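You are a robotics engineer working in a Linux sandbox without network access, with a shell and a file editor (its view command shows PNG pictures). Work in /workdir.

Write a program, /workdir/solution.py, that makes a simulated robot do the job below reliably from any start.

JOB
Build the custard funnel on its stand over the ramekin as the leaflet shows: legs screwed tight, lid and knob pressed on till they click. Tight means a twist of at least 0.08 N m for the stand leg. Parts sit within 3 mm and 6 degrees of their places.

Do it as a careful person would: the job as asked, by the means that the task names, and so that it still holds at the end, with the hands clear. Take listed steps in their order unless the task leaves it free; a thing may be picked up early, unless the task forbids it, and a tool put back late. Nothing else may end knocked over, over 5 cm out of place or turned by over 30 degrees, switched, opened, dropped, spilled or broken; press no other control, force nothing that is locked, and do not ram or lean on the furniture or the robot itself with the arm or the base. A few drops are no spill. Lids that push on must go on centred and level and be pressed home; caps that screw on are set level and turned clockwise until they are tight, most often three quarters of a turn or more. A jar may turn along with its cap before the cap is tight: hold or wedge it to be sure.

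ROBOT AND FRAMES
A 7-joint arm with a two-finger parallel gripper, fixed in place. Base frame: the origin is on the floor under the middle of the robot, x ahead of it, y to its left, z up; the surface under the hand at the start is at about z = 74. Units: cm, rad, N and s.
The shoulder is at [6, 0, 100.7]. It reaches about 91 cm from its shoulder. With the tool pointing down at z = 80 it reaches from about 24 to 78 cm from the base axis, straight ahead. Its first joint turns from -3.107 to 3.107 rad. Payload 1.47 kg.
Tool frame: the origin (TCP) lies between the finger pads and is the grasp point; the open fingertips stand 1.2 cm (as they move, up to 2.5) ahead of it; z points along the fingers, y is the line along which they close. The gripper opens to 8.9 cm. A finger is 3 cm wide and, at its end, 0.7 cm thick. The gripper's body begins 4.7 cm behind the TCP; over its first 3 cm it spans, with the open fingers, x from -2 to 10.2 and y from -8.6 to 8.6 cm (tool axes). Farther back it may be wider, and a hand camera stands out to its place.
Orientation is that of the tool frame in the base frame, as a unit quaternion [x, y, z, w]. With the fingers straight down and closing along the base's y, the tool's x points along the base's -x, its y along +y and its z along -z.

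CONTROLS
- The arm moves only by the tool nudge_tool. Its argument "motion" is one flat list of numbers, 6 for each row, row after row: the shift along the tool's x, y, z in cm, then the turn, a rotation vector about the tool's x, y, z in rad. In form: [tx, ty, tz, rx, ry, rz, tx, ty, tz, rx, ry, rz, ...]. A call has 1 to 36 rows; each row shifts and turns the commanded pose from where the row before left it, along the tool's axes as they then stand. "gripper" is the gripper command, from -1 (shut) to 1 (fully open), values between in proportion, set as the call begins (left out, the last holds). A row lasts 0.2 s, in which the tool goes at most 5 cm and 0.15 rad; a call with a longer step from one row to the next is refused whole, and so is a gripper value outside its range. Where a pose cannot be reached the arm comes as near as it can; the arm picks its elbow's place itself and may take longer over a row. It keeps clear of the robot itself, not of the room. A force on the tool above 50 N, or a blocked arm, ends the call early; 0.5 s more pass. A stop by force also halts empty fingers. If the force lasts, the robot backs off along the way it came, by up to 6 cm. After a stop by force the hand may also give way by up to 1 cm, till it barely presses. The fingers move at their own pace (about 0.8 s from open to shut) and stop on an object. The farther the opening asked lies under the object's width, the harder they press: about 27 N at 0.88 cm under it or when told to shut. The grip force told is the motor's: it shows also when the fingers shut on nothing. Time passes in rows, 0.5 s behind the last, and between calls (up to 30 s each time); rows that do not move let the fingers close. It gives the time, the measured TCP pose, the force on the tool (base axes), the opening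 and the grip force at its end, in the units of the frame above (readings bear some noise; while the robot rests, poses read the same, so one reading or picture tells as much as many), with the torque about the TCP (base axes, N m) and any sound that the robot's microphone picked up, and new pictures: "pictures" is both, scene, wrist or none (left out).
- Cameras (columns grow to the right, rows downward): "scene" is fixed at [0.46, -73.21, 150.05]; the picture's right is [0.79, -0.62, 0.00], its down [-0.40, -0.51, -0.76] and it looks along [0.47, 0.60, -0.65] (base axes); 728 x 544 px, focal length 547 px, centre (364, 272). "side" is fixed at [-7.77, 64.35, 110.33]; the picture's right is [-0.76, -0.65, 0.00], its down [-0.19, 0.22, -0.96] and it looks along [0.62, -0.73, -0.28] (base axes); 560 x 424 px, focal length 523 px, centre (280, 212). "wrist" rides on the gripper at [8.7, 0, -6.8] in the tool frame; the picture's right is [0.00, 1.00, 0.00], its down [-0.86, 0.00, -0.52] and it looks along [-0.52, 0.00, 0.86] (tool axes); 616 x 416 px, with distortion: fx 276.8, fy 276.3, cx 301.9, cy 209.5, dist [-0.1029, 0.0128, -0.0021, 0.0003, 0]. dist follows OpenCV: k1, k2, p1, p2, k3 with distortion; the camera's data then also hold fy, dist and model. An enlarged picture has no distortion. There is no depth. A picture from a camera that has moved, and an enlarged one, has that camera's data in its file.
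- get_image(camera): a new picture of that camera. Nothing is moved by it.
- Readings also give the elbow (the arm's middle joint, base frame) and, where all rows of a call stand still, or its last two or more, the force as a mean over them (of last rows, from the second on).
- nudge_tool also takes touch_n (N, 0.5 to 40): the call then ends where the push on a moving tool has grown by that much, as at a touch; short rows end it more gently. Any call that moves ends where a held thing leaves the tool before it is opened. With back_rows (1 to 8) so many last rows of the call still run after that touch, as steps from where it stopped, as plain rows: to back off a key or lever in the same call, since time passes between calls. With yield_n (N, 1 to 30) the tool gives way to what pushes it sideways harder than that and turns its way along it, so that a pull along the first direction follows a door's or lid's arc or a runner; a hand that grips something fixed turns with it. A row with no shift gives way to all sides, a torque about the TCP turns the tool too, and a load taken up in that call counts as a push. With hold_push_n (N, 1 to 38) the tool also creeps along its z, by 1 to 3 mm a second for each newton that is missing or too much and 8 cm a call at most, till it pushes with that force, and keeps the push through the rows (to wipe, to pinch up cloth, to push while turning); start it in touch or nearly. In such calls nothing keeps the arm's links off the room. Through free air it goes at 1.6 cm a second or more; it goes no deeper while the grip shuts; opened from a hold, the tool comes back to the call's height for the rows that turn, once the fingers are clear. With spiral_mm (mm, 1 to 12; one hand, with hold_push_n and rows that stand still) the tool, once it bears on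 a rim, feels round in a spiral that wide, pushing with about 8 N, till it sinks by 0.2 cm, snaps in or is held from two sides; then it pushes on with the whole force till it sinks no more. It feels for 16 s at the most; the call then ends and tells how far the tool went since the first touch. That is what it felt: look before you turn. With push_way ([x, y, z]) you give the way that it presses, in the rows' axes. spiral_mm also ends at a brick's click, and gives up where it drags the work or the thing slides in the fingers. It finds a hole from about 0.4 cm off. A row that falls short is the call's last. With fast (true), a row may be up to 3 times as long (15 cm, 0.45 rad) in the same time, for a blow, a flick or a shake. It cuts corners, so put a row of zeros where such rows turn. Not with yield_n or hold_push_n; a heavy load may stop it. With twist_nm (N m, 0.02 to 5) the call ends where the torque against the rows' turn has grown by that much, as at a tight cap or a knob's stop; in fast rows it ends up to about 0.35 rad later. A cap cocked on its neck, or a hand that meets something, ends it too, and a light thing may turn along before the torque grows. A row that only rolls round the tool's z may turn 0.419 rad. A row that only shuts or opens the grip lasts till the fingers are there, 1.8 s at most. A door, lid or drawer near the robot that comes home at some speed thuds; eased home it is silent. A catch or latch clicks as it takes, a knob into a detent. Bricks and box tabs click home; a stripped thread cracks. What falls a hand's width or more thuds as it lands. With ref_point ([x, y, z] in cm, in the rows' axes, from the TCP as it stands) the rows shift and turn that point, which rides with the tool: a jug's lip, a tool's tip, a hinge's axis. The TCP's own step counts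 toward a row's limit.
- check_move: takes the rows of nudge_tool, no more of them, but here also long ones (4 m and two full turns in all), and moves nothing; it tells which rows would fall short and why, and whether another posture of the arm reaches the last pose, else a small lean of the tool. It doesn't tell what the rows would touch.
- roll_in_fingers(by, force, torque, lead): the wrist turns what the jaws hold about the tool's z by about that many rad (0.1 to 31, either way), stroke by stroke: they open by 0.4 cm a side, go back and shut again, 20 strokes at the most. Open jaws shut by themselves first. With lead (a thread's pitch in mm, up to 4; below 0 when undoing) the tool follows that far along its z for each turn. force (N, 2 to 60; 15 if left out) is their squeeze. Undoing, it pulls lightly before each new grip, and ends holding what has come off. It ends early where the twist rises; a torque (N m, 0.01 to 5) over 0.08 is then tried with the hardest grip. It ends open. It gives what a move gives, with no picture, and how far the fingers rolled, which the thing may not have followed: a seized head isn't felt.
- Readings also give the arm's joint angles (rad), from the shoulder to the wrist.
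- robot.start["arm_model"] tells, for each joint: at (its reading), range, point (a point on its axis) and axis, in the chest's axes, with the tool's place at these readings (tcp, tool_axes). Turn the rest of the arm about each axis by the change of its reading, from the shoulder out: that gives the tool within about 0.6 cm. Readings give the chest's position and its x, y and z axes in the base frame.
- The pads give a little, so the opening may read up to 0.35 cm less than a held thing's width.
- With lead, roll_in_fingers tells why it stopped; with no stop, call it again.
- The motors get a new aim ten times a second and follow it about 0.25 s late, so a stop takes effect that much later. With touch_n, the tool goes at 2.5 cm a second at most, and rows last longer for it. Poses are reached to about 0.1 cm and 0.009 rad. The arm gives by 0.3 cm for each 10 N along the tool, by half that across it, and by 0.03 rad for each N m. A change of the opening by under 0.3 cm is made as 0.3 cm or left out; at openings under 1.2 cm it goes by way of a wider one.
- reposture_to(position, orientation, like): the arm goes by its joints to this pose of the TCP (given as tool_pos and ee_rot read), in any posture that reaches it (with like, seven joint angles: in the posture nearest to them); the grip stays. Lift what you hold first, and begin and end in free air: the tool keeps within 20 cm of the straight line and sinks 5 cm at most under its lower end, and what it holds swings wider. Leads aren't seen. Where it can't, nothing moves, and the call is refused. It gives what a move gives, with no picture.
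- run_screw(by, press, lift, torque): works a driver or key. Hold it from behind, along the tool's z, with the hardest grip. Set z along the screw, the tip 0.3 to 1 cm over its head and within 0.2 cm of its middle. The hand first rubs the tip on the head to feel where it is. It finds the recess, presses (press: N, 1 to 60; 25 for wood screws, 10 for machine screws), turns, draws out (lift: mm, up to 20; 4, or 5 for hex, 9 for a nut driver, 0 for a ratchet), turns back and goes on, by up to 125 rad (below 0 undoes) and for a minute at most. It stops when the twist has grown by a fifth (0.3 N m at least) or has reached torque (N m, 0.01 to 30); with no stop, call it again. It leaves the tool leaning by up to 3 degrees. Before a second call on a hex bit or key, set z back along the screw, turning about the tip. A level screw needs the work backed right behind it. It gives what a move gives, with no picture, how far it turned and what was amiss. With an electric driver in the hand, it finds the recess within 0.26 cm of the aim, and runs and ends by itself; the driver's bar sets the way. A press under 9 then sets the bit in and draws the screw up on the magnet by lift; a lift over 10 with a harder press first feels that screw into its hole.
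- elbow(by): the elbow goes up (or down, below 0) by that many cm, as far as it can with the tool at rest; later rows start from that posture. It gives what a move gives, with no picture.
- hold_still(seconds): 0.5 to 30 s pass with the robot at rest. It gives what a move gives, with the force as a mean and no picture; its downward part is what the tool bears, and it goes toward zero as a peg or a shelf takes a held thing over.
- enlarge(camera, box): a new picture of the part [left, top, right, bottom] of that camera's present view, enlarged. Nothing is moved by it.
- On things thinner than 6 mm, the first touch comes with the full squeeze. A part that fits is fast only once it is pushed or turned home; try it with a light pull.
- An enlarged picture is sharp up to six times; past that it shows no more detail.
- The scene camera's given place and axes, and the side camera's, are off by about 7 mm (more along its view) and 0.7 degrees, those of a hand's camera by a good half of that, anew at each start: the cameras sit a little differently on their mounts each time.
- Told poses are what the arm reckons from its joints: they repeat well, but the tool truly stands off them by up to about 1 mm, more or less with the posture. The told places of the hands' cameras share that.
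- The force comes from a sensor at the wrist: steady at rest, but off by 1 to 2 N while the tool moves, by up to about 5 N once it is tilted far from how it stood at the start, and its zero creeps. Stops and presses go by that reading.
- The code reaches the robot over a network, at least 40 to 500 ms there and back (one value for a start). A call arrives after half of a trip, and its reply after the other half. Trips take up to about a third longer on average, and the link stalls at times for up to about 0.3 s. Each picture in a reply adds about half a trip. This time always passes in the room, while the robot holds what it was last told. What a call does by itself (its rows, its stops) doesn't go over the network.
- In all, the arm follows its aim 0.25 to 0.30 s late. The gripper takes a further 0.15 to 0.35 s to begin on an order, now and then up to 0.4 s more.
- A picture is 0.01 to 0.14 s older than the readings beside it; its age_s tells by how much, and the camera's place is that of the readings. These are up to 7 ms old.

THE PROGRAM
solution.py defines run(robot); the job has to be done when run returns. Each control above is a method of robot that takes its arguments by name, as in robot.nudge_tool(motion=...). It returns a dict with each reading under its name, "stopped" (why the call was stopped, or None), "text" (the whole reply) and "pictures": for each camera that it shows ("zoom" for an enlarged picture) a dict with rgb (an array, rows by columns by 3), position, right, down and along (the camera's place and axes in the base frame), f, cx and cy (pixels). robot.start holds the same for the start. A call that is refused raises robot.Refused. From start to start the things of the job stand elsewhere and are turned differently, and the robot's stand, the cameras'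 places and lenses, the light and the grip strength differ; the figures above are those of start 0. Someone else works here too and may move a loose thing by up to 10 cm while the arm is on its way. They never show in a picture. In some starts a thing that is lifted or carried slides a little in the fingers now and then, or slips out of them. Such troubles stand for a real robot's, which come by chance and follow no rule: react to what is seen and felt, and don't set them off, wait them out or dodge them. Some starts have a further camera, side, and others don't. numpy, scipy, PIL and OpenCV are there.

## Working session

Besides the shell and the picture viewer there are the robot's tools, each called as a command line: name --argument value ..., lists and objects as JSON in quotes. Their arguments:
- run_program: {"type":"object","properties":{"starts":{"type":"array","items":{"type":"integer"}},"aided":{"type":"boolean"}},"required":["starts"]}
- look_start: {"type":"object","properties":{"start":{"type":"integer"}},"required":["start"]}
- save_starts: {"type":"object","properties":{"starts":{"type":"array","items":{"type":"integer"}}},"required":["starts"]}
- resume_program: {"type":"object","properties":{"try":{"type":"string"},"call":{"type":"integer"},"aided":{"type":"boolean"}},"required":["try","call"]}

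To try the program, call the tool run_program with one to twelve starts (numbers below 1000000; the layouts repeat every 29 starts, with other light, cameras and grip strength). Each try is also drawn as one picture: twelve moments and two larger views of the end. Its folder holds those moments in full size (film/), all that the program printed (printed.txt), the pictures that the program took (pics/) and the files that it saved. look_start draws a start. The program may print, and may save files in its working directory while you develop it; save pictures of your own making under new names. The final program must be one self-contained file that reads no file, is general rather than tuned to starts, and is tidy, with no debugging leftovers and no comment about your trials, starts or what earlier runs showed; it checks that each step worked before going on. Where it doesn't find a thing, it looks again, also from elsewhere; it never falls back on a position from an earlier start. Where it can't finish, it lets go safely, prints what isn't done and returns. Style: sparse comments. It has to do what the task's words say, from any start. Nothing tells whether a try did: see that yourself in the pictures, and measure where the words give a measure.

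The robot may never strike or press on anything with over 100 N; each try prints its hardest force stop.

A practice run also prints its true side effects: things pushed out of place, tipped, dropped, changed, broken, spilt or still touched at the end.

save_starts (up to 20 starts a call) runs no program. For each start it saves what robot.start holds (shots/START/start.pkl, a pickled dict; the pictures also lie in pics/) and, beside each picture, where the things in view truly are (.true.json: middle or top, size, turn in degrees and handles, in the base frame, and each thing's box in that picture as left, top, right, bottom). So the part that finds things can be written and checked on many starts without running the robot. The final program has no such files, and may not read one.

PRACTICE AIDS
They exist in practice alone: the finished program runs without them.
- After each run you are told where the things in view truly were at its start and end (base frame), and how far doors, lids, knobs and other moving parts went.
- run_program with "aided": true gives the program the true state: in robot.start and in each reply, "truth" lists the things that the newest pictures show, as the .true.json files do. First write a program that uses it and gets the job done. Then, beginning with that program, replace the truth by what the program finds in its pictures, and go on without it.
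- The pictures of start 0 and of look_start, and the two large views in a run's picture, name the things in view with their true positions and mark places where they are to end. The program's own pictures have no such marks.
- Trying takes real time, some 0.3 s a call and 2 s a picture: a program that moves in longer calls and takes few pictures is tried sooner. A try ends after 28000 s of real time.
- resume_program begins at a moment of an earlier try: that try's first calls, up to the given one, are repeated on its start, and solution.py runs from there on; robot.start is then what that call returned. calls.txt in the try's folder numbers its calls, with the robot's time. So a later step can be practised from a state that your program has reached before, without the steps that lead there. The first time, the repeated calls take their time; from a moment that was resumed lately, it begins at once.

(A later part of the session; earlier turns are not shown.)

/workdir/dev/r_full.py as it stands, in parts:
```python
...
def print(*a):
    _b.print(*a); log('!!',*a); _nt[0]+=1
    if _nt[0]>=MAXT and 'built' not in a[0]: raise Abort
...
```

run_program --starts '[412,413,414,415,416,417,418,419,420,421,422,423]'

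```text
start 412: the program ran to its end; ended at 1144 s after 532 calls; force stops 0; side effects: none; picture: runs/041_start412/film.png
truly, at the start (base frame, cm): stand foot middle [41.8, -15.9, 75.1], turned -95.0 degrees; orange ramekin middle [27.6, 3.9, 77.3], turned 113.0 degrees; stand ring middle [38.3, 19.4, 76.3], turned -93.0 degrees; steel funnel middle [44.0, 3.8, 80.8], turned -93.0 degrees; plunger middle [51.1, -33.4, 82.4], turned -92.0 degrees; strainer disc middle [31.7, -31.6, 76.6], turned -77.0 degrees; coil spring middle [37.9, -39.9, 76.5], turned 52.0 degrees; spring collar middle [50.7, -46.4, 76.1], turned -92.0 degrees; finger bar middle [42.3, -44.2, 76.2], turned -92.0 degrees; stand leg middle [52.6, 23.6, 82.7], turned -93.0 degrees; stand leg middle [52.2, 17.6, 82.7], turned -93.0 degrees; stand leg middle [51.9, 11.6, 82.7], turned -93.0 degrees; funnel lid middle [29.1, -45.6, 76.1], turned 96.0 degrees; plunger knob middle [29.1, -54.4, 76.4], turned 122.0 degrees; funnel valve board middle [39.3, -44.1, 75.6], turned -92.0 degrees
truly, at the end (base frame, cm): stand foot middle [41.2, -15.9, 75.1], turned -95.0 degrees; orange ramekin middle [41.2, -16.0, 77.6], turned 89.0 degrees; stand ring middle [42.2, -16.0, 89.8], turned -95.0 degrees; steel funnel middle [41.2, -15.9, 86.6], turned -119.0 degrees; plunger middle [41.2, -15.9, 88.6], turned -73.0 degrees; strainer disc middle [41.2, -15.9, 90.0], turned -58.0 degrees; coil spring middle [41.3, -15.9, 89.6], turned 93.0 degrees; spring collar middle [41.2, -15.9, 91.6], turned -86.0 degrees; finger bar middle [41.2, -15.9, 94.4], turned -96.0 degrees; stand leg middle [37.4, -21.3, 83.1], turned -58.0 degrees; stand leg middle [38.4, -9.9, 83.1],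 turned 52.0 degrees; stand leg middle [47.8, -16.5, 83.1], turned 28.0 degrees; funnel lid middle [41.2, -15.9, 92.7], turned 134.0 degrees; plunger knob middle [41.2, -15.9, 96.4], turned 160.0 degrees; funnel leaflet middle [69.4, -13.4, 87.3], turned -91.0 degrees; funnel stand board middle [40.5, 12.8, 76.7], turned -93.0 degrees
leg 3: it does not go down
lid: it did not come up: stopped in row 13: the held thing left the tool; the commanded pose is now the measured one
The funnel is built.

start 413: the program ran to its end; ended at 1127 s after 452 calls; force stops 0; side effects: none; picture: runs/041_start413/film.png
truly, at the start (base frame, cm): stand foot middle [40.1, -10.0, 75.1], turned -118.0 degrees; orange ramekin middle [27.4, 8.8, 77.3], turned 164.0 degrees; stand ring middle [37.0, 26.1, 76.3], turned -89.0 degrees; steel funnel middle [43.8, 10.9, 80.8], turned -89.0 degrees; plunger middle [51.8, -27.5, 82.4], turned -90.0 degrees; strainer disc middle [40.2, -28.9, 76.6], turned 177.0 degrees; coil spring middle [59.7, -36.9, 75.6], turned -178.0 degrees; spring collar middle [51.8, -40.5, 76.1], turned -90.0 degrees; finger bar middle [43.3, -38.5, 76.2], turned -90.0 degrees; stand leg middle [50.9, 31.4, 82.7], turned -89.0 degrees; stand leg middle [51.0, 25.4, 82.7], turned -89.0 degrees; stand leg middle [51.1, 19.4, 82.7], turned -89.0 degrees; funnel lid middle [29.0, -49.9, 76.1], turned -128.0 degrees; plunger knob middle [59.8, -47.7, 75.5], turned -14.0 degrees; funnel leaflet middle [69.1, -7.9, 87.3], turned -94.0 degrees; funnel stand board middle [39.6, 19.6, 76.7], turned -89.0 degrees
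truly, at the end (base frame, cm): stand foot middle [40.0, -10.1, 75.1], turned -118.0 degrees; orange ramekin middle [40.0, -10.1, 77.6], turned 165.0 degrees; stand ring middle [39.2, -10.6, 89.8], turned 122.0 degrees; steel funnel middle [40.0, -10.1, 86.6], turned -138.0 degrees; plunger middle [40.0, -10.1, 88.6], turned -67.0 degrees; strainer disc middle [40.0, -10.1, 90.0], turned -157.0 degrees; coil spring middle [40.0, -10.1, 89.6], turned -159.0 degrees; spring collar middle [39.9, -10.1, 91.6], turned -103.0 degrees; finger bar middle [40.0, -10.1, 94.4], turned 62.0 degrees; stand leg middle [45.8, -13.2, 83.1], turned -14.0 degrees; stand leg middle [34.4, -13.6, 83.1], turned 33.0 degrees; stand leg middle [39.8, -3.5, 83.1], turned 61.0 degrees; funnel lid middle [40.0, -10.1, 92.7], turned -82.0 degrees; plunger knob middle [39.9, -10.0, 96.4], turned -14.0 degrees; funnel valve board middle [40.3, -38.5, 75.6], turned -90.0 degrees; funnel leaflet middle [69.1, -7.9, 87.3], turned -94.0 degrees
The funnel is built.

start 414: the program ran to its end; ended at 1042 s after 469 calls; force stops 0; side effects: none; picture: runs/041_start414/film.png
truly, at the start (base frame, cm): stand foot middle [48.7, -10.7, 75.1], turned -112.0 degrees; orange ramekin middle [33.3, 9.7, 77.3], turned 35.0 degrees; stand ring middle [42.6, 24.9, 76.3], turned -91.0 degrees; steel funnel middle [48.7, 9.4, 80.8], turned -91.0 degrees; plunger middle [57.2, -30.0, 82.4], turned -93.0 degrees; strainer disc middle [32.9, -30.7, 76.6], turned 159.0 degrees; coil spring middle [51.1, -53.0, 76.5], turned -158.0 degrees; spring collar middle [56.5, -43.0, 76.1], turned -93.0 degrees; finger bar middle [48.1, -40.6, 76.2], turned -93.0 degrees; stand leg middle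 [56.7, 29.5, 82.7], turned -91.0 degrees; stand leg middle [56.6, 23.6, 82.7], turned -91.0 degrees; stand leg middle [56.4, 17.6, 82.7], turned -91.0 degrees; funnel lid middle [31.1, -46.9, 76.1], turned -2.0 degrees; plunger knob middle [68.8, -48.2, 75.2], turned -80.0 degrees; funnel stand board middle [45.0, 18.3, 76.7], turned -91.0 degrees
truly, at the end (base frame, cm): stand foot middle [48.7, -10.6, 75.1], turned -111.0 degrees; orange ramekin middle [48.7, -10.6, 77.6], turned -45.0 degrees; stand ring middle [49.7, -11.0, 89.8], turned -111.0 degrees; steel funnel middle [48.9, -10.6, 86.6], turned -124.0 degrees; plunger middle [48.9, -10.6, 88.6], turned -56.0 degrees; strainer disc middle [48.9, -10.6, 90.0], turned -150.0 degrees; coil spring middle [48.9, -10.7, 89.6], turned -141.0 degrees; spring collar middle [49.0, -10.6, 91.6], turned -62.0 degrees; finger bar middle [48.9, -10.6, 94.4], turned -51.0 degrees; stand leg middle [54.9, -13.0, 83.1], turned -19.0 degrees; stand leg middle [43.6, -14.8, 83.1], turned 16.0 degrees; stand leg middle [47.7, -4.1, 83.1], turned 60.0 degrees; funnel lid middle [48.9, -10.6, 92.7], turned 58.0 degrees; plunger knob middle [49.0, -10.7, 96.4], turned -89.0 degrees; funnel valve board middle [45.1, -40.5, 75.6], turned -93.0 degrees; funnel leaflet middle [78.4, -10.1, 87.3], turned -80.0 degrees
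ramekin: it is no longer where it was
The funnel is built.

start 415: the program ran to its end; ended at 1016 s after 435 calls; force stops 0; side effects: none; picture: runs/041_start415/film.png
truly, at the start (base frame, cm): stand foot middle [34.0, 40.8, 75.1], turned 64.0 degrees; orange ramekin middle [10.8, 44.8, 77.3], turned 123.0 degrees; stand ring middle [6.4, 61.1, 76.3], turned -44.0 degrees; steel funnel middle [22.0, 55.1, 80.8], turned -44.0 degrees; plunger middle [53.0, 34.9, 82.4], turned -47.0 degrees; strainer disc middle [42.8, 24.9, 76.6], turned -162.0 degrees; coil spring middle [37.9, 11.1, 76.5], turned 151.0 degrees; spring collar middle [61.9, 25.4, 76.1], turned -47.0 degrees; finger bar middle [54.4, 21.1, 76.2], turned -47.0 degrees; stand leg middle [12.5, 74.6, 82.7], turned -44.0 degrees; stand leg middle [16.9, 70.5, 82.7], turned -44.0 degrees; stand leg middle [21.2, 66.3, 82.7], turned -44.0 degrees; funnel lid middle [70.7, 21.0, 76.0], turned -23.0 degrees; plunger knob middle [63.7, 10.7, 76.4], turned 174.0 degrees; funnel stand board middle [12.8, 58.4, 76.7], turned -44.0 degrees
truly, at the end (base frame, cm): stand foot middle [34.0, 40.8, 75.1], turned 64.0 degrees; orange ramekin middle [33.9, 40.7, 77.6], turned 62.0 degrees; stand ring middle [34.7, 41.3, 89.8], turned -56.0 degrees; steel funnel middle [34.0, 40.8, 86.6], turned -80.0 degrees; plunger middle [34.0, 40.8, 88.6], turned -12.0 degrees; strainer disc middle [34.0, 40.8, 90.0], turned -146.0 degrees; coil spring middle [33.9, 40.8, 89.6], turned -165.0 degrees; spring collar middle [33.9, 40.9, 91.6], turned -6.0 degrees; finger bar middle [34.0, 40.8, 94.4], turned 124.0 degrees; stand leg middle [34.4, 34.2, 83.1], turned 46.0 degrees; stand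 leg middle [28.0, 43.6, 83.1], turned 55.0 degrees; stand leg middle [39.4, 44.5, 83.1], turned 50.0 degrees; funnel lid middle [34.0, 40.8, 92.7], turned 18.0 degrees; plunger knob middle [34.0, 40.9, 96.4], turned -139.0 degrees; funnel stand board middle [12.8, 58.4, 76.7], turned -44.0 degrees; funnel leaflet middle [59.5, 54.8, 87.3], turned -37.0 degrees
The funnel is built.

start 416: the program ran to its end; ended at 973 s after 448 calls; force stops 0; side effects: none; picture: runs/041_start416/film.png
truly, at the start (base frame, cm): stand foot middle [46.0, -17.2, 75.1], turned 76.0 degrees; orange ramekin middle [31.2, 2.7, 77.3], turned 20.0 degrees; stand ring middle [40.7, 18.6, 76.3], turned -88.0 degrees; steel funnel middle [47.8, 3.6, 80.8], turned -88.0 degrees; plunger middle [56.8, -32.5, 82.4], turned -90.0 degrees; strainer disc middle [40.3, -36.2, 76.6], turned 12.0 degrees; coil spring middle [65.3, -43.0, 75.6], turned 105.0 degrees; spring collar middle [56.8, -45.5, 76.1], turned -90.0 degrees; finger bar middle [48.3, -43.5, 76.2], turned -90.0 degrees; stand leg middle [54.5, 24.2, 82.7], turned -88.0 degrees; stand leg middle [54.7, 18.2, 82.7], turned -88.0 degrees; stand leg middle [55.0, 12.2, 82.7], turned -88.0 degrees; funnel lid middle [42.9, -55.3, 76.1], turned 107.0 degrees; plunger knob middle [52.7, -48.4, 76.4], turned 123.0 degrees; funnel stand board middle [43.5, 12.2, 76.7], turned -88.0 degrees; funnel leaflet middle [75.7, -7.2, 87.3], turned -86.0 degrees
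truly, at the end (base frame, cm): stand foot middle [45.9, -17.2, 75.1], turned 76.0 degrees; orange ramekin middle [46.0, -17.2, 77.6], turned -1.0 degrees; stand ring middle [46.3, -18.1, 89.8], turned -164.0 degrees; steel funnel middle [46.1, -17.2, 86.6], turned -132.0 degrees; plunger middle [46.1, -17.3, 88.6], turned -83.0 degrees; strainer disc middle [46.0, -17.2, 90.0], turned 35.0 degrees; coil spring middle [46.0, -17.3, 89.6], turned 109.0 degrees; spring collar middle [46.1, -17.3, 91.6], turned -144.0 degrees; finger bar middle [46.1, -17.3, 94.4], turned -103.0 degrees; stand leg middle [47.8, -23.5, 83.1], turned 32.0 degrees; stand leg middle [39.5, -15.5, 83.1], turned 33.0 degrees; stand leg middle [50.5, -12.4, 83.1], turned 30.0 degrees; funnel lid middle [46.1, -17.2, 92.7], turned 127.0 degrees; plunger knob middle [46.1, -17.3, 96.4], turned 124.0 degrees; funnel valve board middle [45.3, -43.5, 75.6], turned -90.0 degrees
The funnel is built.

start 417: the program ran to its end; ended at 1136 s after 524 calls; force stops 0; side effects: none; picture: runs/041_start417/film.png
truly, at the start (base frame, cm): stand foot middle [41.1, -9.8, 75.1], turned -112.0 degrees; orange ramekin middle [32.5, 11.4, 77.3], turned -180.0 degrees; stand ring middle [38.2, 24.8, 76.3], turned -91.0 degrees; steel funnel middle [44.5, 9.4, 80.8], turned -91.0 degrees; plunger middle [51.8, -27.5, 82.4], turned -90.0 degrees; strainer disc middle [42.6, -28.3, 76.6], turned -94.0 degrees; coil spring middle [34.3, -37.5, 76.5], turned 73.0 degrees; spring collar middle [51.8, -40.5, 76.1], turned -90.0 degrees; finger bar middle [43.3, -38.5, 76.2], turned -90.0 degrees; stand leg middle [52.3, 29.6, 82.7], turned -91.0 degrees; stand leg middle [52.2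, 23.6, 82.7], turned -91.0 degrees; stand leg middle [52.1, 17.6, 82.7], turned -91.0 degrees; funnel lid middle [25.2, -43.3, 76.1], turned 151.0 degrees; plunger knob middle [60.1, -43.4, 75.5], turned 90.0 degrees; funnel valve board middle [40.3, -38.5, 75.6], turned -90.0 degrees
truly, at the end (base frame, cm): stand foot middle [41.2, -9.8, 75.1], turned -112.0 degrees; orange ramekin middle [41.3, -9.8, 77.6], turned 120.0 degrees; stand ring middle [42.1, -10.3, 89.8], turned -112.0 degrees; steel funnel middle [41.4, -9.9, 86.6], turned -129.0 degrees; plunger middle [41.4, -9.8, 88.6], turned -42.0 degrees; strainer disc middle [41.4, -9.9, 90.0], turned -68.0 degrees; coil spring middle [41.4, -9.9, 89.6], turned 118.0 degrees; spring collar middle [41.4, -9.9, 91.6], turned -75.0 degrees; finger bar middle [41.5, -9.9, 94.4], turned 68.0 degrees; stand leg middle [47.3, -12.3, 83.1], turned -31.0 degrees; stand leg middle [36.0, -13.9, 83.1], turned 27.0 degrees; stand leg middle [40.3, -3.3, 83.1], turned 49.0 degrees; funnel lid middle [41.4, -9.9, 92.7], turned -151.0 degrees; plunger knob middle [41.5, -9.8, 96.4], turned 120.0 degrees; funnel valve board middle [40.3, -38.5, 75.6], turned -90.0 degrees; funnel leaflet middle [69.4, -6.0, 87.3], turned -91.0 degrees
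plunger: it does not go down
The funnel is built.

start 418: the program ran to its end; ended at 1028 s after 453 calls; force stops 0; side effects: none; picture: runs/041_start418/film.png
truly, at the start (base frame, cm): stand foot middle [35.2, -15.3, 75.1], turned 118.0 degrees; orange ramekin middle [28.4, 5.1, 77.3], turned -92.0 degrees; stand ring middle [36.4, 20.3, 76.3], turned -92.0 degrees; steel funnel middle [42.4, 4.8, 80.8], turned -92.0 degrees; plunger middle [51.8, -32.5, 82.4], turned -91.0 degrees; strainer disc middle [28.4, -37.5, 76.6], turned 149.0 degrees; coil spring middle [60.3, -40.8, 75.6], turned -53.0 degrees; spring collar middle [51.6, -45.5, 76.1], turned -91.0 degrees; finger bar middle [43.1, -43.3, 76.2], turned -91.0 degrees; stand leg middle [50.6, 24.8, 82.7], turned -92.0 degrees; stand leg middle [50.4, 18.8, 82.7], turned -92.0 degrees; stand leg middle [50.2, 12.8, 82.7], turned -92.0 degrees; funnel lid middle [31.4, -51.5, 76.1], turned -112.0 degrees; plunger knob middle [46.4, -52.0, 76.4], turned 179.0 degrees; funnel valve board middle [40.1, -43.3, 75.6], turned -91.0 degrees; funnel leaflet middle [73.1, -14.9, 87.3], turned -82.0 degrees
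truly, at the end (base frame, cm): stand foot middle [35.0, -15.1, 75.1], turned 118.0 degrees; orange ramekin middle [35.1, -15.0, 77.6], turned -160.0 degrees; stand ring middle [35.9, -15.6, 89.8], turned -122.0 degrees; steel funnel middle [35.0, -15.1, 86.6], turned -77.0 degrees; plunger middle [35.0, -15.1, 88.7], turned -66.0 degrees; strainer disc middle [35.0, -15.1, 90.0], turned 164.0 degrees; coil spring middle [35.0, -15.1, 89.6], turned -60.0 degrees; spring collar middle [34.9, -15.0, 91.6], turned -59.0 degrees; finger bar middle [35.0, -15.1, 94.4], turned -63.0 degrees; stand leg middle [40.6, -18.7, 83.1], turned -40.0 degrees; stand leg middle [29.2, -18.2, 83.1], turned 27.0 degrees; stand leg middle [35.3, -8.5, 83.1], turned 34.0 degrees; funnel lid middle [35.0, -15.1, 92.7], turned -64.0 degrees; plunger knob middle [34.9, -15.0, 96.4], turned -142.0 degrees; funnel stand board middle [38.7, 13.8, 76.7], turned -92.0 degrees
The funnel is built.

start 419: the program ran to its end; ended at 999 s after 448 calls; force stops 0; side effects: none; picture: runs/041_start419/film.png
truly, at the start (base frame, cm): stand foot middle [47.1, 32.4, 75.1], turned -131.0 degrees; orange ramekin middle [17.2, 33.8, 77.3], turned 125.0 degrees; stand ring middle [15.6, 51.5, 76.3], turned -48.0 degrees; steel funnel middle [30.7, 44.5, 80.8], turned -48.0 degrees; plunger middle [62.8, 24.4, 82.4], turned -43.0 degrees; strainer disc middle [45.5, 8.9, 76.6], turned 60.0 degrees; coil spring middle [87.8, 11.7, 75.6], turned 145.0 degrees; spring collar middle [72.3, 15.5, 76.1], turned -43.0 degrees; finger bar middle [65.0, 10.7, 76.2], turned -43.0 degrees; stand leg middle [22.8, 64.6, 82.7], turned -48.0 degrees; stand leg middle [26.8, 60.2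, 82.7], turned -48.0 degrees; stand leg middle [30.8, 55.7, 82.7], turned -48.0 degrees; funnel lid middle [72.8, 1.1, 76.1], turned 65.0 degrees; plunger knob middle [59.2, -9.6, 76.4], turned 56.0 degrees; funnel stand board middle [21.9, 48.4, 76.7], turned -48.0 degrees
truly, at the end (base frame, cm): stand foot middle [47.0, 32.3, 75.1], turned -130.0 degrees; orange ramekin middle [46.9, 32.3, 77.6], turned 93.0 degrees; stand ring middle [47.7, 31.7, 89.8], turned -130.0 degrees; steel funnel middle [47.0, 32.3, 86.6], turned -54.0 degrees; plunger middle [46.9, 32.3, 88.6], turned -32.0 degrees; strainer disc middle [47.0, 32.3, 90.0], turned 96.0 degrees; coil spring middle [46.9, 32.2, 89.6], turned -165.0 degrees; spring collar middle [46.9, 32.2, 91.6], turned -21.0 degrees; finger bar middle [47.0, 32.3, 94.4], turned 111.0 degrees; stand leg middle [52.0, 28.1, 83.1], turned 24.0 degrees; stand leg middle [40.8, 30.0, 83.1], turned 102.0 degrees; stand leg middle [48.1, 38.8, 83.1], turned 103.0 degrees; funnel lid middle [47.0, 32.3, 92.7], turned 102.0 degrees; plunger knob middle [46.9, 32.2, 96.4], turned 94.0 degrees; funnel leaflet middle [58.2, 54.0, 87.3], turned -46.0 degrees; funnel valve board middle [62.9, 8.5, 75.6], turned -43.0 degrees
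The funnel is built.

start 420: the program ran to its end; ended at 1129 s after 473 calls; force stops 1, the hardest at 55 N; side effects: none; picture: runs/041_start420/film.png
truly, at the start (base frame, cm): stand foot middle [51.4, 27.3, 75.1], turned -48.0 degrees; orange ramekin middle [30.8, 32.1, 77.3], turned -44.0 degrees; stand ring middle [24.7, 48.2, 76.3], turned -44.0 degrees; steel funnel middle [40.3, 42.4, 80.8], turned -44.0 degrees; plunger middle [70.4, 20.4, 82.4], turned -40.0 degrees; strainer disc middle [55.5, 4.8, 76.6], turned 151.0 degrees; coil spring middle [77.2, -4.9, 76.5], turned -37.0 degrees; spring collar middle [80.3, 12.0, 76.1], turned -40.0 degrees; finger bar middle [73.3, 6.8, 76.2], turned -40.0 degrees; stand leg middle [30.8, 61.8, 82.7], turned -44.0 degrees; stand leg middle [35.2, 57.7, 82.7], turned -44.0 degrees; stand leg middle [39.5, 53.5, 82.7], turned -44.0 degrees; funnel lid middle [68.8, -8.3, 76.1], turned 39.0 degrees; plunger knob middle [87.7, 2.3, 76.4], turned 129.0 degrees; funnel valve board middle [71.4, 4.5, 75.6], turned -40.0 degrees
truly, at the end (base frame, cm): stand foot middle [51.5, 27.2, 75.1], turned -48.0 degrees; orange ramekin middle [51.4, 27.3, 77.6], turned -94.0 degrees; stand ring middle [52.2, 27.8, 89.8], turned -48.0 degrees; steel funnel middle [51.4, 27.2, 86.6], turned -71.0 degrees; plunger middle [51.4, 27.2, 88.6], turned -23.0 degrees; strainer disc middle [51.4, 27.2, 90.0], turned 162.0 degrees; coil spring middle [51.5, 27.2, 89.6], turned 14.0 degrees; spring collar middle [51.4, 27.2, 91.6], turned -59.0 degrees; finger bar middle [51.4, 27.2, 94.4], turned -48.0 degrees; stand leg middle [52.9, 20.8, 83.1], turned 87.0 degrees; stand leg middle [45.2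, 29.3, 83.1], turned 103.0 degrees; stand leg middle [56.4, 31.7, 83.1], turned 66.0 degrees; funnel lid middle [51.4, 27.2, 92.7], turned 60.0 degrees; plunger knob middle [51.3, 27.2, 96.4], turned 155.0 degrees; funnel stand board middle [31.2, 45.6, 76.7], turned -44.0 degrees; funnel leaflet middle [74.9, 44.9, 87.3], turned -51.0 degrees
The funnel is built.

start 421: the program ran to its end; ended at 1214 s after 473 calls; force stops 0; side effects: none; picture: runs/041_start421/film.png
truly, at the start (base frame, cm): stand foot middle [54.7, 25.6, 75.1], turned -41.0 degrees; orange ramekin middle [30.7, 29.2, 77.3], turned 41.0 degrees; stand ring middle [25.9, 48.3, 76.3], turned -47.0 degrees; steel funnel middle [41.1, 41.5, 80.8], turned -47.0 degrees; plunger middle [71.1, 19.9, 82.4], turned -42.0 degrees; strainer disc middle [59.7, 9.7, 76.6], turned 129.0 degrees; coil spring middle [76.1, 9.9, 76.5], turned -145.0 degrees; spring collar middle [80.8, 11.2, 76.1], turned -42.0 degrees; finger bar middle [73.6, 6.2, 76.2], turned -42.0 degrees; stand leg middle [32.8, 61.5, 82.7], turned -47.0 degrees; stand leg middle [36.9, 57.1, 82.7], turned -47.0 degrees; stand leg middle [41.0, 52.7, 82.7], turned -47.0 degrees; funnel lid middle [75.5, -6.7, 76.1], turned 137.0 degrees; plunger knob middle [83.0, 0.4, 76.4], turned 43.0 degrees; funnel valve board middle [71.6, 4.0, 75.6], turned -42.0 degrees
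truly, at the end (base frame, cm): stand foot middle [54.7, 25.6, 75.1], turned -41.0 degrees; orange ramekin middle [54.8, 25.6, 77.6], turned 1.0 degrees; stand ring middle [55.3, 26.4, 89.8], turned -40.0 degrees; steel funnel middle [54.7, 25.7, 86.6], turned -110.0 degrees; plunger middle [54.7, 25.7, 88.6], turned -42.0 degrees; strainer disc middle [54.7, 25.7, 90.0], turned 139.0 degrees; coil spring middle [54.7, 25.8, 89.6], turned -117.0 degrees; spring collar middle [54.7, 25.8, 91.6], turned -19.0 degrees; finger bar middle [54.7, 25.7, 94.4], turned -41.0 degrees; stand leg middle [56.9, 19.4, 83.1], turned 86.0 degrees; stand leg middle [48.2, 26.8, 83.1], turned 97.0 degrees; stand leg middle [59.0, 30.6, 83.1], turned 87.0 degrees; funnel lid middle [54.7, 25.7, 92.7], turned 162.0 degrees; plunger knob middle [54.6, 25.7, 96.4], turned 40.0 degrees; funnel valve board middle [71.6, 4.0, 75.6], turned -42.0 degrees
The funnel is built.

start 422: the program ran to its end; ended at 1018 s after 469 calls; force stops 0; side effects: none; picture: runs/041_start422/film.png
truly, at the start (base frame, cm): stand foot middle [48.3, -8.3, 75.1], turned -87.0 degrees; orange ramekin middle [29.4, 7.8, 77.3], turned 12.0 degrees; stand ring middle [41.3, 25.3, 76.3], turned -92.0 degrees; steel funnel middle [47.2, 9.8, 80.8], turned -92.0 degrees; plunger middle [56.8, -27.5, 82.4], turned -90.0 degrees; strainer disc middle [29.8, -29.2, 76.6], turned 36.0 degrees; coil spring middle [52.6, -50.8, 76.5], turned 4.0 degrees; spring collar middle [56.8, -40.5, 76.1], turned -90.0 degrees; finger bar middle [48.3, -38.5, 76.2], turned -90.0 degrees; stand leg middle [55.6, 29.7, 82.7], turned -92.0 degrees; stand leg middle [55.3, 23.7, 82.7], turned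 -92.0 degrees; stand leg middle [55.1, 17.7, 82.7], turned -92.0 degrees; funnel lid middle [32.9, -53.9, 75.8], turned -42.0 degrees; plunger knob middle [65.6, -43.5, 75.5], turned 169.0 degrees; funnel stand board middle [43.6, 18.7, 76.7], turned -92.0 degrees; funnel leaflet middle [77.4, -10.9, 87.3], turned -84.0 degrees
truly, at the end (base frame, cm): stand foot middle [48.2, -8.2, 75.1], turned -87.0 degrees; orange ramekin middle [48.3, -8.1, 77.6], turned -137.0 degrees; stand ring middle [47.9, -9.1, 89.8], turned 153.0 degrees; steel funnel middle [48.3, -8.2, 86.6], turned -111.0 degrees; plunger middle [48.3, -8.2, 88.6], turned -64.0 degrees; strainer disc middle [48.3, -8.2, 90.0], turned 82.0 degrees; coil spring middle [48.2, -8.2, 89.6], turned 46.0 degrees; spring collar middle [48.3, -8.2, 91.6], turned -74.0 degrees; finger bar middle [48.3, -8.2, 94.4], turned -87.0 degrees; stand leg middle [45.3, -14.1, 83.1], turned -34.0 degrees; stand leg middle [44.6, -2.7, 83.1], turned 32.0 degrees; stand leg middle [54.8, -7.8, 83.1], turned 41.0 degrees; funnel lid middle [48.3, -8.2, 92.7], turned 8.0 degrees; plunger knob middle [48.2, -8.1, 96.4], turned -148.0 degrees; funnel leaflet middle [77.4, -10.9, 87.3], turned -84.0 degrees; funnel valve board middle [45.3, -38.5, 75.6], turned -90.0 degrees
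The funnel is built.

start 423: the program ran to its end; ended at 1034 s after 441 calls; force stops 0; side effects: none; picture: runs/041_start423/film.png
truly, at the start (base frame, cm): stand foot middle [47.9, 19.7, 75.1], turned -61.0 degrees; orange ramekin middle [27.0, 26.0, 77.3], turned 45.0 degrees; stand ring middle [22.8, 42.9, 76.3], turned -40.0 degrees; steel funnel middle [38.7, 38.0, 80.8], turned -40.0 degrees; plunger middle [71.3, 17.2, 82.4], turned -48.0 degrees; strainer disc middle [61.7, 2.4, 76.6], turned 57.0 degrees; coil spring middle [78.9, 14.5, 76.5], turned 16.0 degrees; spring collar middle [80.0, 7.5, 76.1], turned -48.0 degrees; finger bar middle [72.3, 3.3, 76.2], turned -48.0 degrees; stand leg middle [28.1, 56.9, 82.7], turned -40.0 degrees; stand leg middle [32.6, 53.0, 82.7], turned -40.0 degrees; stand leg middle [37.2, 49.1, 82.7], turned -40.0 degrees; funnel lid middle [73.8, -11.3, 76.1], turned -18.0 degrees; plunger knob middle [85.1, -0.6, 76.4], turned -121.0 degrees; funnel stand board middle [29.4, 40.7, 76.7], turned -40.0 degrees
truly, at the end (base frame, cm): stand foot middle [47.9, 19.6, 75.1], turned -61.0 degrees; orange ramekin middle [47.9, 19.7, 77.6], turned 8.0 degrees; stand ring middle [48.7, 20.1, 89.8], turned -61.0 degrees; steel funnel middle [47.9, 19.6, 86.6], turned -81.0 degrees; plunger middle [47.9, 19.6, 88.6], turned -36.0 degrees; strainer disc middle [47.9, 19.6, 90.0], turned 88.0 degrees; coil spring middle [47.9, 19.7, 89.6], turned 26.0 degrees; spring collar middle [47.9, 19.6, 91.6], turned -33.0 degrees; finger bar middle [47.9, 19.6, 94.4], turned -62.0 degrees; stand leg middle [47.8, 13.0, 83.1], turned 76.0 degrees; stand leg middle [42.3, 23.0, 83.1], turned 74.0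 degrees; stand leg middle [53.7, 22.8, 83.1], turned 86.0 degrees; funnel lid middle [47.9, 19.6, 92.7], turned 27.0 degrees; plunger knob middle [48.0, 19.7, 96.4], turned -98.0 degrees; funnel valve board middle [70.1, 1.3, 75.6], turned -48.0 degrees
The funnel is built.
```

```bash
cd /workdir; OMP_NUM_THREADS=1 python3 dev/t_end.py $(ls runs | grep ^041_) 2>&1 | tail -40; for s in 414 417; do tail -110 runs/041_start$s/calls.txt | awk '{printf "%s:%s ", $1, substr($4,1,1)} END {print ""}'; done; grep -v "nudge_tool$\|enlarge$\|get_image$" runs/041_start420/calls.txt
```

```text
041_start412 foot0 [ 41.888 -15.749] r 0.66
   foot [ 41.295 -15.723] r0.63 | ring [0.031 0.01 ] r0.58 | lid [0.002 0.001] r0.60 | bar [-0.006  0.012] r0.59 | knob [-0.091  0.018] r0.51
041_start413 foot0 [ 39.967 -10.107] r 0.63
   foot [ 39.85  -10.173] r0.59 | ring [ 0.069 -0.059] r0.57 | lid [ 0.036 -0.018] r0.62 | bar [ 0.024 -0.03 ] r0.66 | knob [0.017 0.036] r0.53
041_start414 foot0 [ 48.646 -10.68 ] r 0.65
   foot [ 48.693 -10.6  ] r0.63 | ring [-0.003  0.024] r0.59 | lid [0.079 0.038] r0.63 | bar [0.104 0.04 ] r0.56 | knob [ 0.157 -0.007] r0.62
041_start415 foot0 [33.882 40.803] r 0.64
   foot [33.849 40.728] r0.65 | ring [-0.044 -0.001] r0.57 | lid [0.026 0.031] r0.60 | bar [0.036 0.048] r0.59 | knob [0.015 0.106] r0.49
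041_start416 foot0 [ 45.953 -17.332] r 0.65
   foot [ 45.889 -17.34 ] r0.69 | ring [0.025 0.047] r0.60 | lid [ 0.051 -0.038] r0.60 | bar [ 0.065 -0.037] r0.62 | knob [ 0.078 -0.092] r0.51
041_start417 foot0 [41.333 -9.712] r 0.66
   foot [41.468 -9.79 ] r0.61 | ring [-0.088 -0.049] r0.52 | lid [0.011 0.004] r0.55 | bar [0.086 0.022] r0.57 | knob [0.073 0.076] r0.44
041_start418 foot0 [ 35.054 -15.194] r 0.65
   foot [ 34.913 -14.959] r0.64 | ring [ 0.082 -0.019] r0.60 | lid [-0.023  0.035] r0.61 | bar [-0.037  0.03 ] r0.61 | knob [-0.081  0.046] r0.49
041_start419 foot0 [47.07  32.281] r 0.63
   foot [46.947 32.23 ] r0.68 | ring [0.063 0.035] r0.56 | lid [-0.004 -0.023] r0.60 | bar [ 0.013 -0.039] r0.57 | knob [-0.028 -0.072] r0.49
041_start420 foot0 [51.503 27.358] r 0.63
   foot [51.535 27.335] r0.62 | ring [ 0.037 -0.039] r0.57 | lid [-0.045 -0.001] r0.54 | bar [-0.041 -0.007] r0.62 | knob [-0.105 -0.019] r0.48
041_start421 foot0 [54.705 25.739] r 0.66
   foot [54.682 25.745] r0.65 | ring [0.019 0.032] r0.54 | lid [-0.002  0.061] r0.63 | bar [0.018 0.098] r0.58 | knob [-0.059  0.085] r0.56
041_start422 foot0 [48.325 -8.116] r 0.67
   foot [48.3   -8.029] r0.64 | ring [ 0.04  -0.013] r0.56 | lid [-0.004  0.002] r0.62 | bar [0.005 0.027] r0.57 | knob [-0.071  0.054] r0.52
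041_start423 foot0 [47.928 19.618] r 0.64
   foot [47.883 19.617] r0.61 | ring [-0.007  0.023] r0.57 | lid [-0.043  0.016] r0.57 | bar [0.005 0.005] r0.61 | knob [0.076 0.075] r0.48
360:e 361:n 362:e 363:e 364:n 365:n 366:n 367:n 368:n 369:e 370:n 371:e 372:n 373:e 374:n 375:e 376:n 377:e 378:n 379:n 380:n 381:n 382:n 383:e 384:e 385:n 386:e 387:e 388:n 389:n 390:n 391:n 392:n 393:n 394:n 395:e 396:n 397:e 398:n 399:e 400:n 401:e 402:n 403:e 404:n 405:n 406:n 407:n 408:n 409:e 410:e 411:n 412:e 413:e 414:n 415:n 416:n 417:n 418:n 419:e 420:n 421:e 422:n 423:e 424:n 425:e 426:n 427:e 428:n 429:n 430:n 431:n 432:n 433:e 434:e 435:n 436:e 437:e 438:n 439:n 440:n 441:n 442:n 443:n 444:n 445:n 446:n 447:n 448:n 449:n 450:n 451:n 452:n 453:n 454:n 455:n 456:n 457:n 458:n 459:n 460:n 461:n 462:e 463:n 464:e 465:n 466:e 467:n 468:e 469:n 
415:n 416:e 417:e 418:n 419:e 420:e 421:n 422:n 423:n 424:n 425:n 426:e 427:n 428:e 429:n 430:e 431:n 432:e 433:n 434:e 435:n 436:n 437:n 438:n 439:n 440:e 441:e 442:n 443:e 444:e 445:n 446:n 447:n 448:n 449:n 450:n 451:n 452:e 453:n 454:e 455:n 456:e 457:n 458:e 459:n 460:e 461:n 462:n 463:n 464:n 465:n 466:e 467:e 468:n 469:e 470:e 471:n 472:n 473:n 474:n 475:n 476:e 477:n 478:e 479:n 480:e 481:n 482:e 483:n 484:e 485:n 486:n 487:n 488:n 489:n 490:e 491:e 492:n 493:e 494:e 495:n 496:n 497:n 498:n 499:n 500:n 501:n 502:n 503:e 504:n 505:e 506:n 507:e 508:n 509:e 510:n 511:n 512:n 513:e 514:n 515:e 516:n 517:e 518:n 519:n 520:n 521:e 522:n 523:e 524:n 
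3 4.1 s elbow
```

View /workdir/runs/041_start420/film.png

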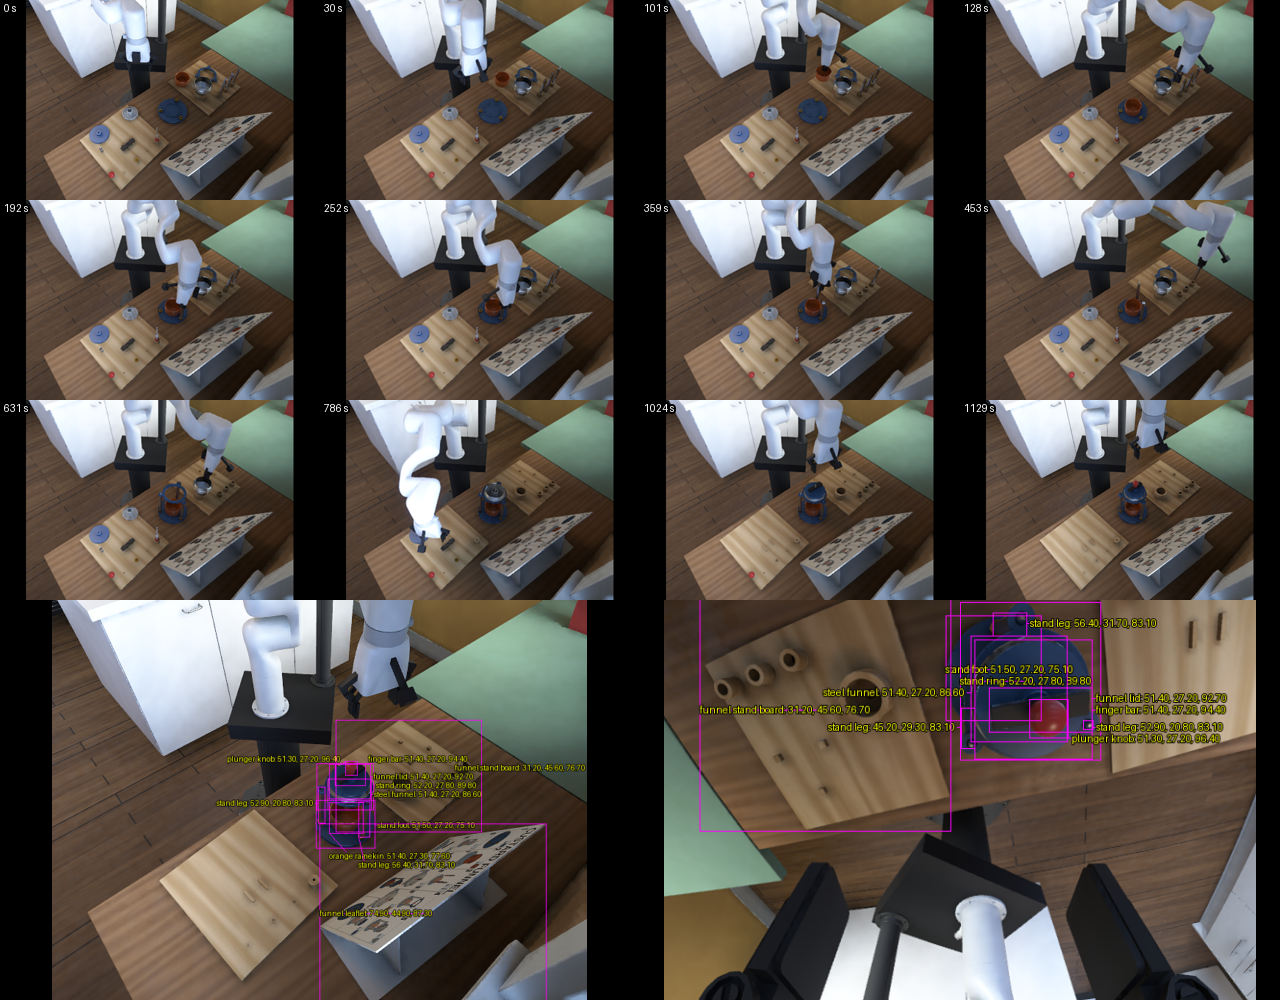

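```bash
cd /workdir && cp solution.py solution_041.bak && rm -rf /tmp/src_041 && cp -r src /tmp/src_041; cat dev/r_full.py; cat dev/o.sh; awk '{printf "%s:%s:%s ", $1, $2, substr($4,1,1)} END {print ""}' runs/041_start420/calls.txt | cut -c3800-
```

```text
# ---- dev: traced run
_N={'stand foot':'foot','orange ramekin':'ramekin','stand ring':'ring','steel funnel':'funnel','plunger':'plunger','strainer disc':'strainer','coil spring':'spring','spring collar':'collar','finger bar':'bar','stand leg':'leg','funnel lid':'lid','plunger knob':'knob'}
_R={v:k for k,v in _N.items()}
_spy=None
_nt=[0]; MAXT=7
class Abort(BaseException): pass
def print(*a):
    _b.print(*a); log('!!',*a); _nt[0]+=1
    if _nt[0]>=MAXT and 'built' not in a[0]: raise Abort
def _kind(t): return next((k for k,s in SHAPES.items() if s is t.shape),None)
def _err(t):
    k=_kind(t); T=_spy.T.get(_R.get(k))
    if not T: return ''
    m=t.middle+(t.pose.R@[0.93,0,0]*0 if k=='ring' else 0)
    u=min(T,key=lambda u:norm(np.array(u['centre'])-m)); c=np.array(u['centre'])
    if k=='ring': c=c-0.93*radial(np.radians(u['yaw']+90))
    return 'err %s tilt %.1f/%s'%(m-c,np.degrees(t.pose.tilt),u['tilt'])
_settle=settle
def settle(thing,*a,**k):
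    r,t=_settle(thing,*a,**k)
    if _spy.tag.startswith('check_grip'): return r,t
    log('     settle',_kind(t),'%.2f'%r,t.middle,'by',t.middle-thing.middle,_err(t)); return r,t
def _trace(cls,name,show=lambda s,r:''):
    f=getattr(cls,name)
    def g(s,*a,**k):
        t0=_time.process_time(); old=_spy.tag; _spy.tag=name+' '+(a[0] if a and isinstance(a[0],str) else '')
        if name in('mount',): log('==',name,a[0],'call',_spy.n); _save(s,a[0])
        try: r=f(s,*a,**k)
        finally: _spy.tag=old
        log('   >',name,*[x for x in a if isinstance(x,(str,float,int))],show(s,r),'cpu %.1f'%(_time.process_time()-t0)); return r
    setattr(cls,name,g)
def _state(s):
    P=lambda t:(t.pose.p.round(4).tolist(),rotvec(t.pose.R).round(6).tolist())
    return dict(fix=(s.arm.fix.p.tolist(),rotvec(s.arm.fix.R).tolist()),loose={n:P(t) for n,t in s.loose.items()},stand={n:P(t) for n,t in s.stand.items()},
        holders={n:P(t) for n,t in s.holders.items()},trays=[P(t) for t in s.trays],leaflet=s.leaflet and P(s.leaflet),n=_spy.n)
_states={}
def _save(s,name): _states[name]=_state(s); _pk.dump(_states,open('states.pkl','wb'))
def _load(s,d):
    Q=lambda p:Pose(p[0],rot(p[1]))
    s.arm.fix=Q(d['fix']); s.trays=[Thing(TRAY,Q(p)) for p in d['trays']]; s.leaflet=d['leaflet'] and Thing(LEAFLET,Q(d['leaflet']))
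    s.loose={n:Thing(SHAPES[kind_of(n)],Q(p)) for n,p in d['loose'].items()}; s.stand={n:Thing(SHAPES[kind_of(n)],Q(p)) for n,p in d['stand'].items()}
    s.holders={n:Thing(HOLDERS[kind_of(n)],Q(p)) for n,p in d['holders'].items()}
for _n in ('trim','square_bar','centre_funnel','mount','fetch','examine','set_down','lower','screw','start_thread','press','search_stand','look_around','sweep','calibrate'): _trace(Builder,_n)
_cg=Builder.check_grip
def _check(s):
    a=s.held.moved(s.arm.tool); _cg(s); b=s.held.moved(s.arm.tool); return 'by %s %s'%(b.middle-a.middle,_err(b))
Builder.check_grip=_check; _trace(Builder,'check_grip',lambda s,r:r)
for _n in ('inspect','lid_offset','bar_turn'): _trace(Builder,_n,lambda s,r:r)
_trace(Builder,'line_up',lambda s,r:np.array(r))
_trace(Builder,'survey',lambda s,r:'fix %s %s '%(s.arm.fix.p,np.degrees(rotvec(s.arm.fix.R)))+' '.join('%s %s'%(n,t.middle) for n,t in s.loose.items() if n in('lid','ramekin','strainer','knob','spring')))
_trace(Builder,'choose_hold',lambda s,r:'w %.1f cost %.2f lean %.2f head %.2f open %.1f contact %s'%(r.grip.width,r.cost,lean_of(r.tool),polar(r.tool)[3],r.opening,r.contact))
_rate=rate; _last=[0]
def rate(*a,**k): _last[0]=_rate(*a,**k); return _last[0]
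_trace(Builder,'track_stand',lambda s,r:'%s %.2f %s %.1f %s'%(r,_last[0],s.stand[s.anchor].middle,np.degrees(s.stand[s.anchor].pose.yaw),_err(s.stand[s.anchor])))
_run=run; RESUME=None; ONLY=None
def run(robot):
    global _spy,STEPS
    _spy=Spy(robot,RESUME['n'] if RESUME else 0)
    if RESUME:
        Builder.survey=lambda s:_load(s,RESUME); STEPS=[n for n in STEPS if n not in RESUME['stand']]
    if ONLY: STEPS=[n for n in STEPS if n in ONLY]
    try: _run(_spy)
    except Abort: pass
    except Exception: log(_tb.format_exc()); _b.print('CRASH')
    finally: _spy.save()
#!/bin/bash
# compact log view: o.sh RUN from to
sed -n "${2:-1},${3:-\$}p" /workdir/runs/$1/out.txt | sed -E "s/ j \[[^]]*\]//; s/'push_way': \[[^]]*\], //; s/; the commanded pose.*//; s/the force on the tool changed by as much as was asked/touch/; s/'gripper': (-?[0-9]\.[0-9]{1,2})[0-9]*/g\1/; s/ +/ /g; s/\[ /[/g; s/ \]/]/g" | cut -c1-${W:-190}
6:n 330:842.4:n 331:844.1:n 332:845.4:n 333:847.6:n 334:848.0:e 335:849.4:n 336:849.7:e 337:855.2:n 338:855.5:e 339:857.7:n 340:858.1:e 341:864.2:n 342:864.5:e 343:867.8:n 344:869.5:n 345:870.6:n 346:874.4:n 347:880.1:n 348:880.4:e 349:881.0:e 350:884.6:n 351:885.0:e 352:885.5:e 353:887.2:n 354:895.0:n 355:896.4:n 356:897.6:n 357:900.4:n 358:900.8:e 359:902.8:n 360:903.1:e 361:908.6:n 362:908.9:e 363:911.1:n 364:911.5:e 365:915.0:n 366:915.3:g 367:919.1:n 368:919.4:g 369:923.6:n 370:924.0:e 371:926.2:n 372:926.5:e 373:930.7:n 374:931.0:e 375:934.1:n 376:935.8:n 377:936.8:n 378:940.7:n 379:945.6:n 380:945.9:e 381:946.5:e 382:949.3:n 383:949.7:e 384:950.3:e 385:951.9:n 386:960.0:n 387:961.8:n 388:967.8:n 389:969.2:n 390:970.5:n 391:972.3:n 392:972.7:e 393:975.0:n 394:975.3:e 395:980.3:n 396:980.6:e 397:983.0:n 398:983.3:e 399:988.2:n 400:988.5:e 401:991.8:n 402:993.4:n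 403:994.4:n 404:998.3:n 405:1003.1:n 406:1003.4:e 407:1004.0:e 408:1006.5:n 409:1006.8:e 410:1007.4:e 411:1008.8:n 412:1013.9:n 413:1015.3:n 414:1016.6:n 415:1021.2:n 416:1021.5:e 417:1023.6:n 418:1023.9:e 419:1029.8:n 420:1030.2:e 421:1032.2:n 422:1032.5:e 423:1036.5:n 424:1036.8:e 425:1040.5:n 426:1042.2:n 427:1043.3:n 428:1047.1:n 429:1053.0:n 430:1053.3:e 431:1053.9:e 432:1056.5:n 433:1056.8:e 434:1057.3:e 435:1058.8:n 436:1063.7:n 437:1069.8:n 438:1071.3:n 439:1072.5:n 440:1075.0:n 441:1075.4:e 442:1077.5:n 443:1077.8:e 444:1080.2:n 445:1084.2:n 446:1092.2:n 447:1093.9:n 448:1095.1:n 449:1096.9:n 450:1097.2:e 451:1099.3:n 452:1099.5:e 453:1101.2:n 454:1101.6:e 455:1103.8:n 456:1104.2:e 457:1106.9:n 458:1111.1:n 459:1113.3:n 460:1113.6:e 461:1115.1:n 462:1115.4:e 463:1117.0:n 464:1117.3:e 465:1118.6:n 466:1118.9:e 467:1120.8:n 468:1122.1:n 469:1123.9:n 470:1124.2:e 471:1126.4:n 472:1126.8:e 473:1128.9:n 
```

```bash
cd /workdir && cat > solution.py <<'EOF'
def run(robot):
    print(robot.start.get('text'))
EOF
```

```text
(no output)
```

resume_program --try "041_start420" --call 446

```text
start 420: the program ran to its end; ended at 1092 s after 0 calls; force stops 0; side effects: funnel knob is still touched; picture: runs/042_start420/film.png
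truly, at the start (base frame, cm): stand foot middle [51.4, 27.3, 75.1], turned -48.0 degrees; orange ramekin middle [30.8, 32.1, 77.3], turned -44.0 degrees; stand ring middle [24.7, 48.2, 76.3], turned -44.0 degrees; steel funnel middle [40.3, 42.4, 80.8], turned -44.0 degrees; plunger middle [70.4, 20.4, 82.4], turned -40.0 degrees; strainer disc middle [55.5, 4.8, 76.6], turned 151.0 degrees; coil spring middle [77.2, -4.9, 76.5], turned -37.0 degrees; spring collar middle [80.3, 12.0, 76.1], turned -40.0 degrees; finger bar middle [73.3, 6.8, 76.2], turned -40.0 degrees; stand leg middle [30.8, 61.8, 82.7], turned -44.0 degrees; stand leg middle [35.2, 57.7, 82.7], turned -44.0 degrees; stand leg middle [39.5, 53.5, 82.7], turned -44.0 degrees; funnel lid middle [68.8, -8.3, 76.1], turned 39.0 degrees; plunger knob middle [87.7, 2.3, 76.4], turned 129.0 degrees; funnel valve board middle [71.4, 4.5, 75.6], turned -40.0 degrees
truly, at the end (base frame, cm): stand foot middle [51.5, 27.2, 75.1], turned -48.0 degrees; orange ramekin middle [51.4, 27.3, 77.6], turned -94.0 degrees; stand ring middle [52.2, 27.8, 89.8], turned -48.0 degrees; steel funnel middle [51.6, 27.3, 86.6], turned -71.0 degrees; plunger middle [51.7, 27.3, 88.6], turned -23.0 degrees; strainer disc middle [51.6, 27.3, 90.0], turned 162.0 degrees; coil spring middle [51.8, 27.3, 89.6], turned 14.0 degrees; spring collar middle [51.7, 27.3, 91.6], turned -59.0 degrees; finger bar middle [51.7, 27.3, 94.4], turned -48.0 degrees; stand leg middle [52.9, 20.8, 83.1], turned 87.0 degrees; stand leg middle [45.2, 29.3, 83.1], turned 103.0 degrees; stand leg middle [56.4, 31.7, 83.1], turned 66.0 degrees; funnel lid middle [51.6, 27.3, 92.7], turned 59.0 degrees; plunger knob middle [51.7, 27.3,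 96.4], turned 156.0 degrees; funnel leaflet middle [74.9, 44.9, 87.3], turned -51.0 degrees; funnel stand board middle [31.2, 45.6, 76.7], turned -44.0 degrees
clock: 1092.2
tool_pos: [51.86, 27.45, 100.33]
ee_rot: [0.964, 0.267, 0.009, 0.0]
wrist_force: [-6.2, -2.5, 29.2]
ft_torque: [-0.13, 0.09, -0.04]
width: 0.0
grasp_force: 22.4
joint angles: [0.293, 0.192, 0.274, 1.712, -0.061, 1.229, 0.042]
elbow: [15.71, 4.39, 128.49]
joints allow a turn about the tool's z of: [2.967, -3.142]
chest position: [-0.05, -0.03, 100.69]
chest axes: [[1.0, 0.0, 0.0007], [0.0, 1.0, 0.0003], [-0.0007, -0.0003, 1.0]]
heard: snap
```

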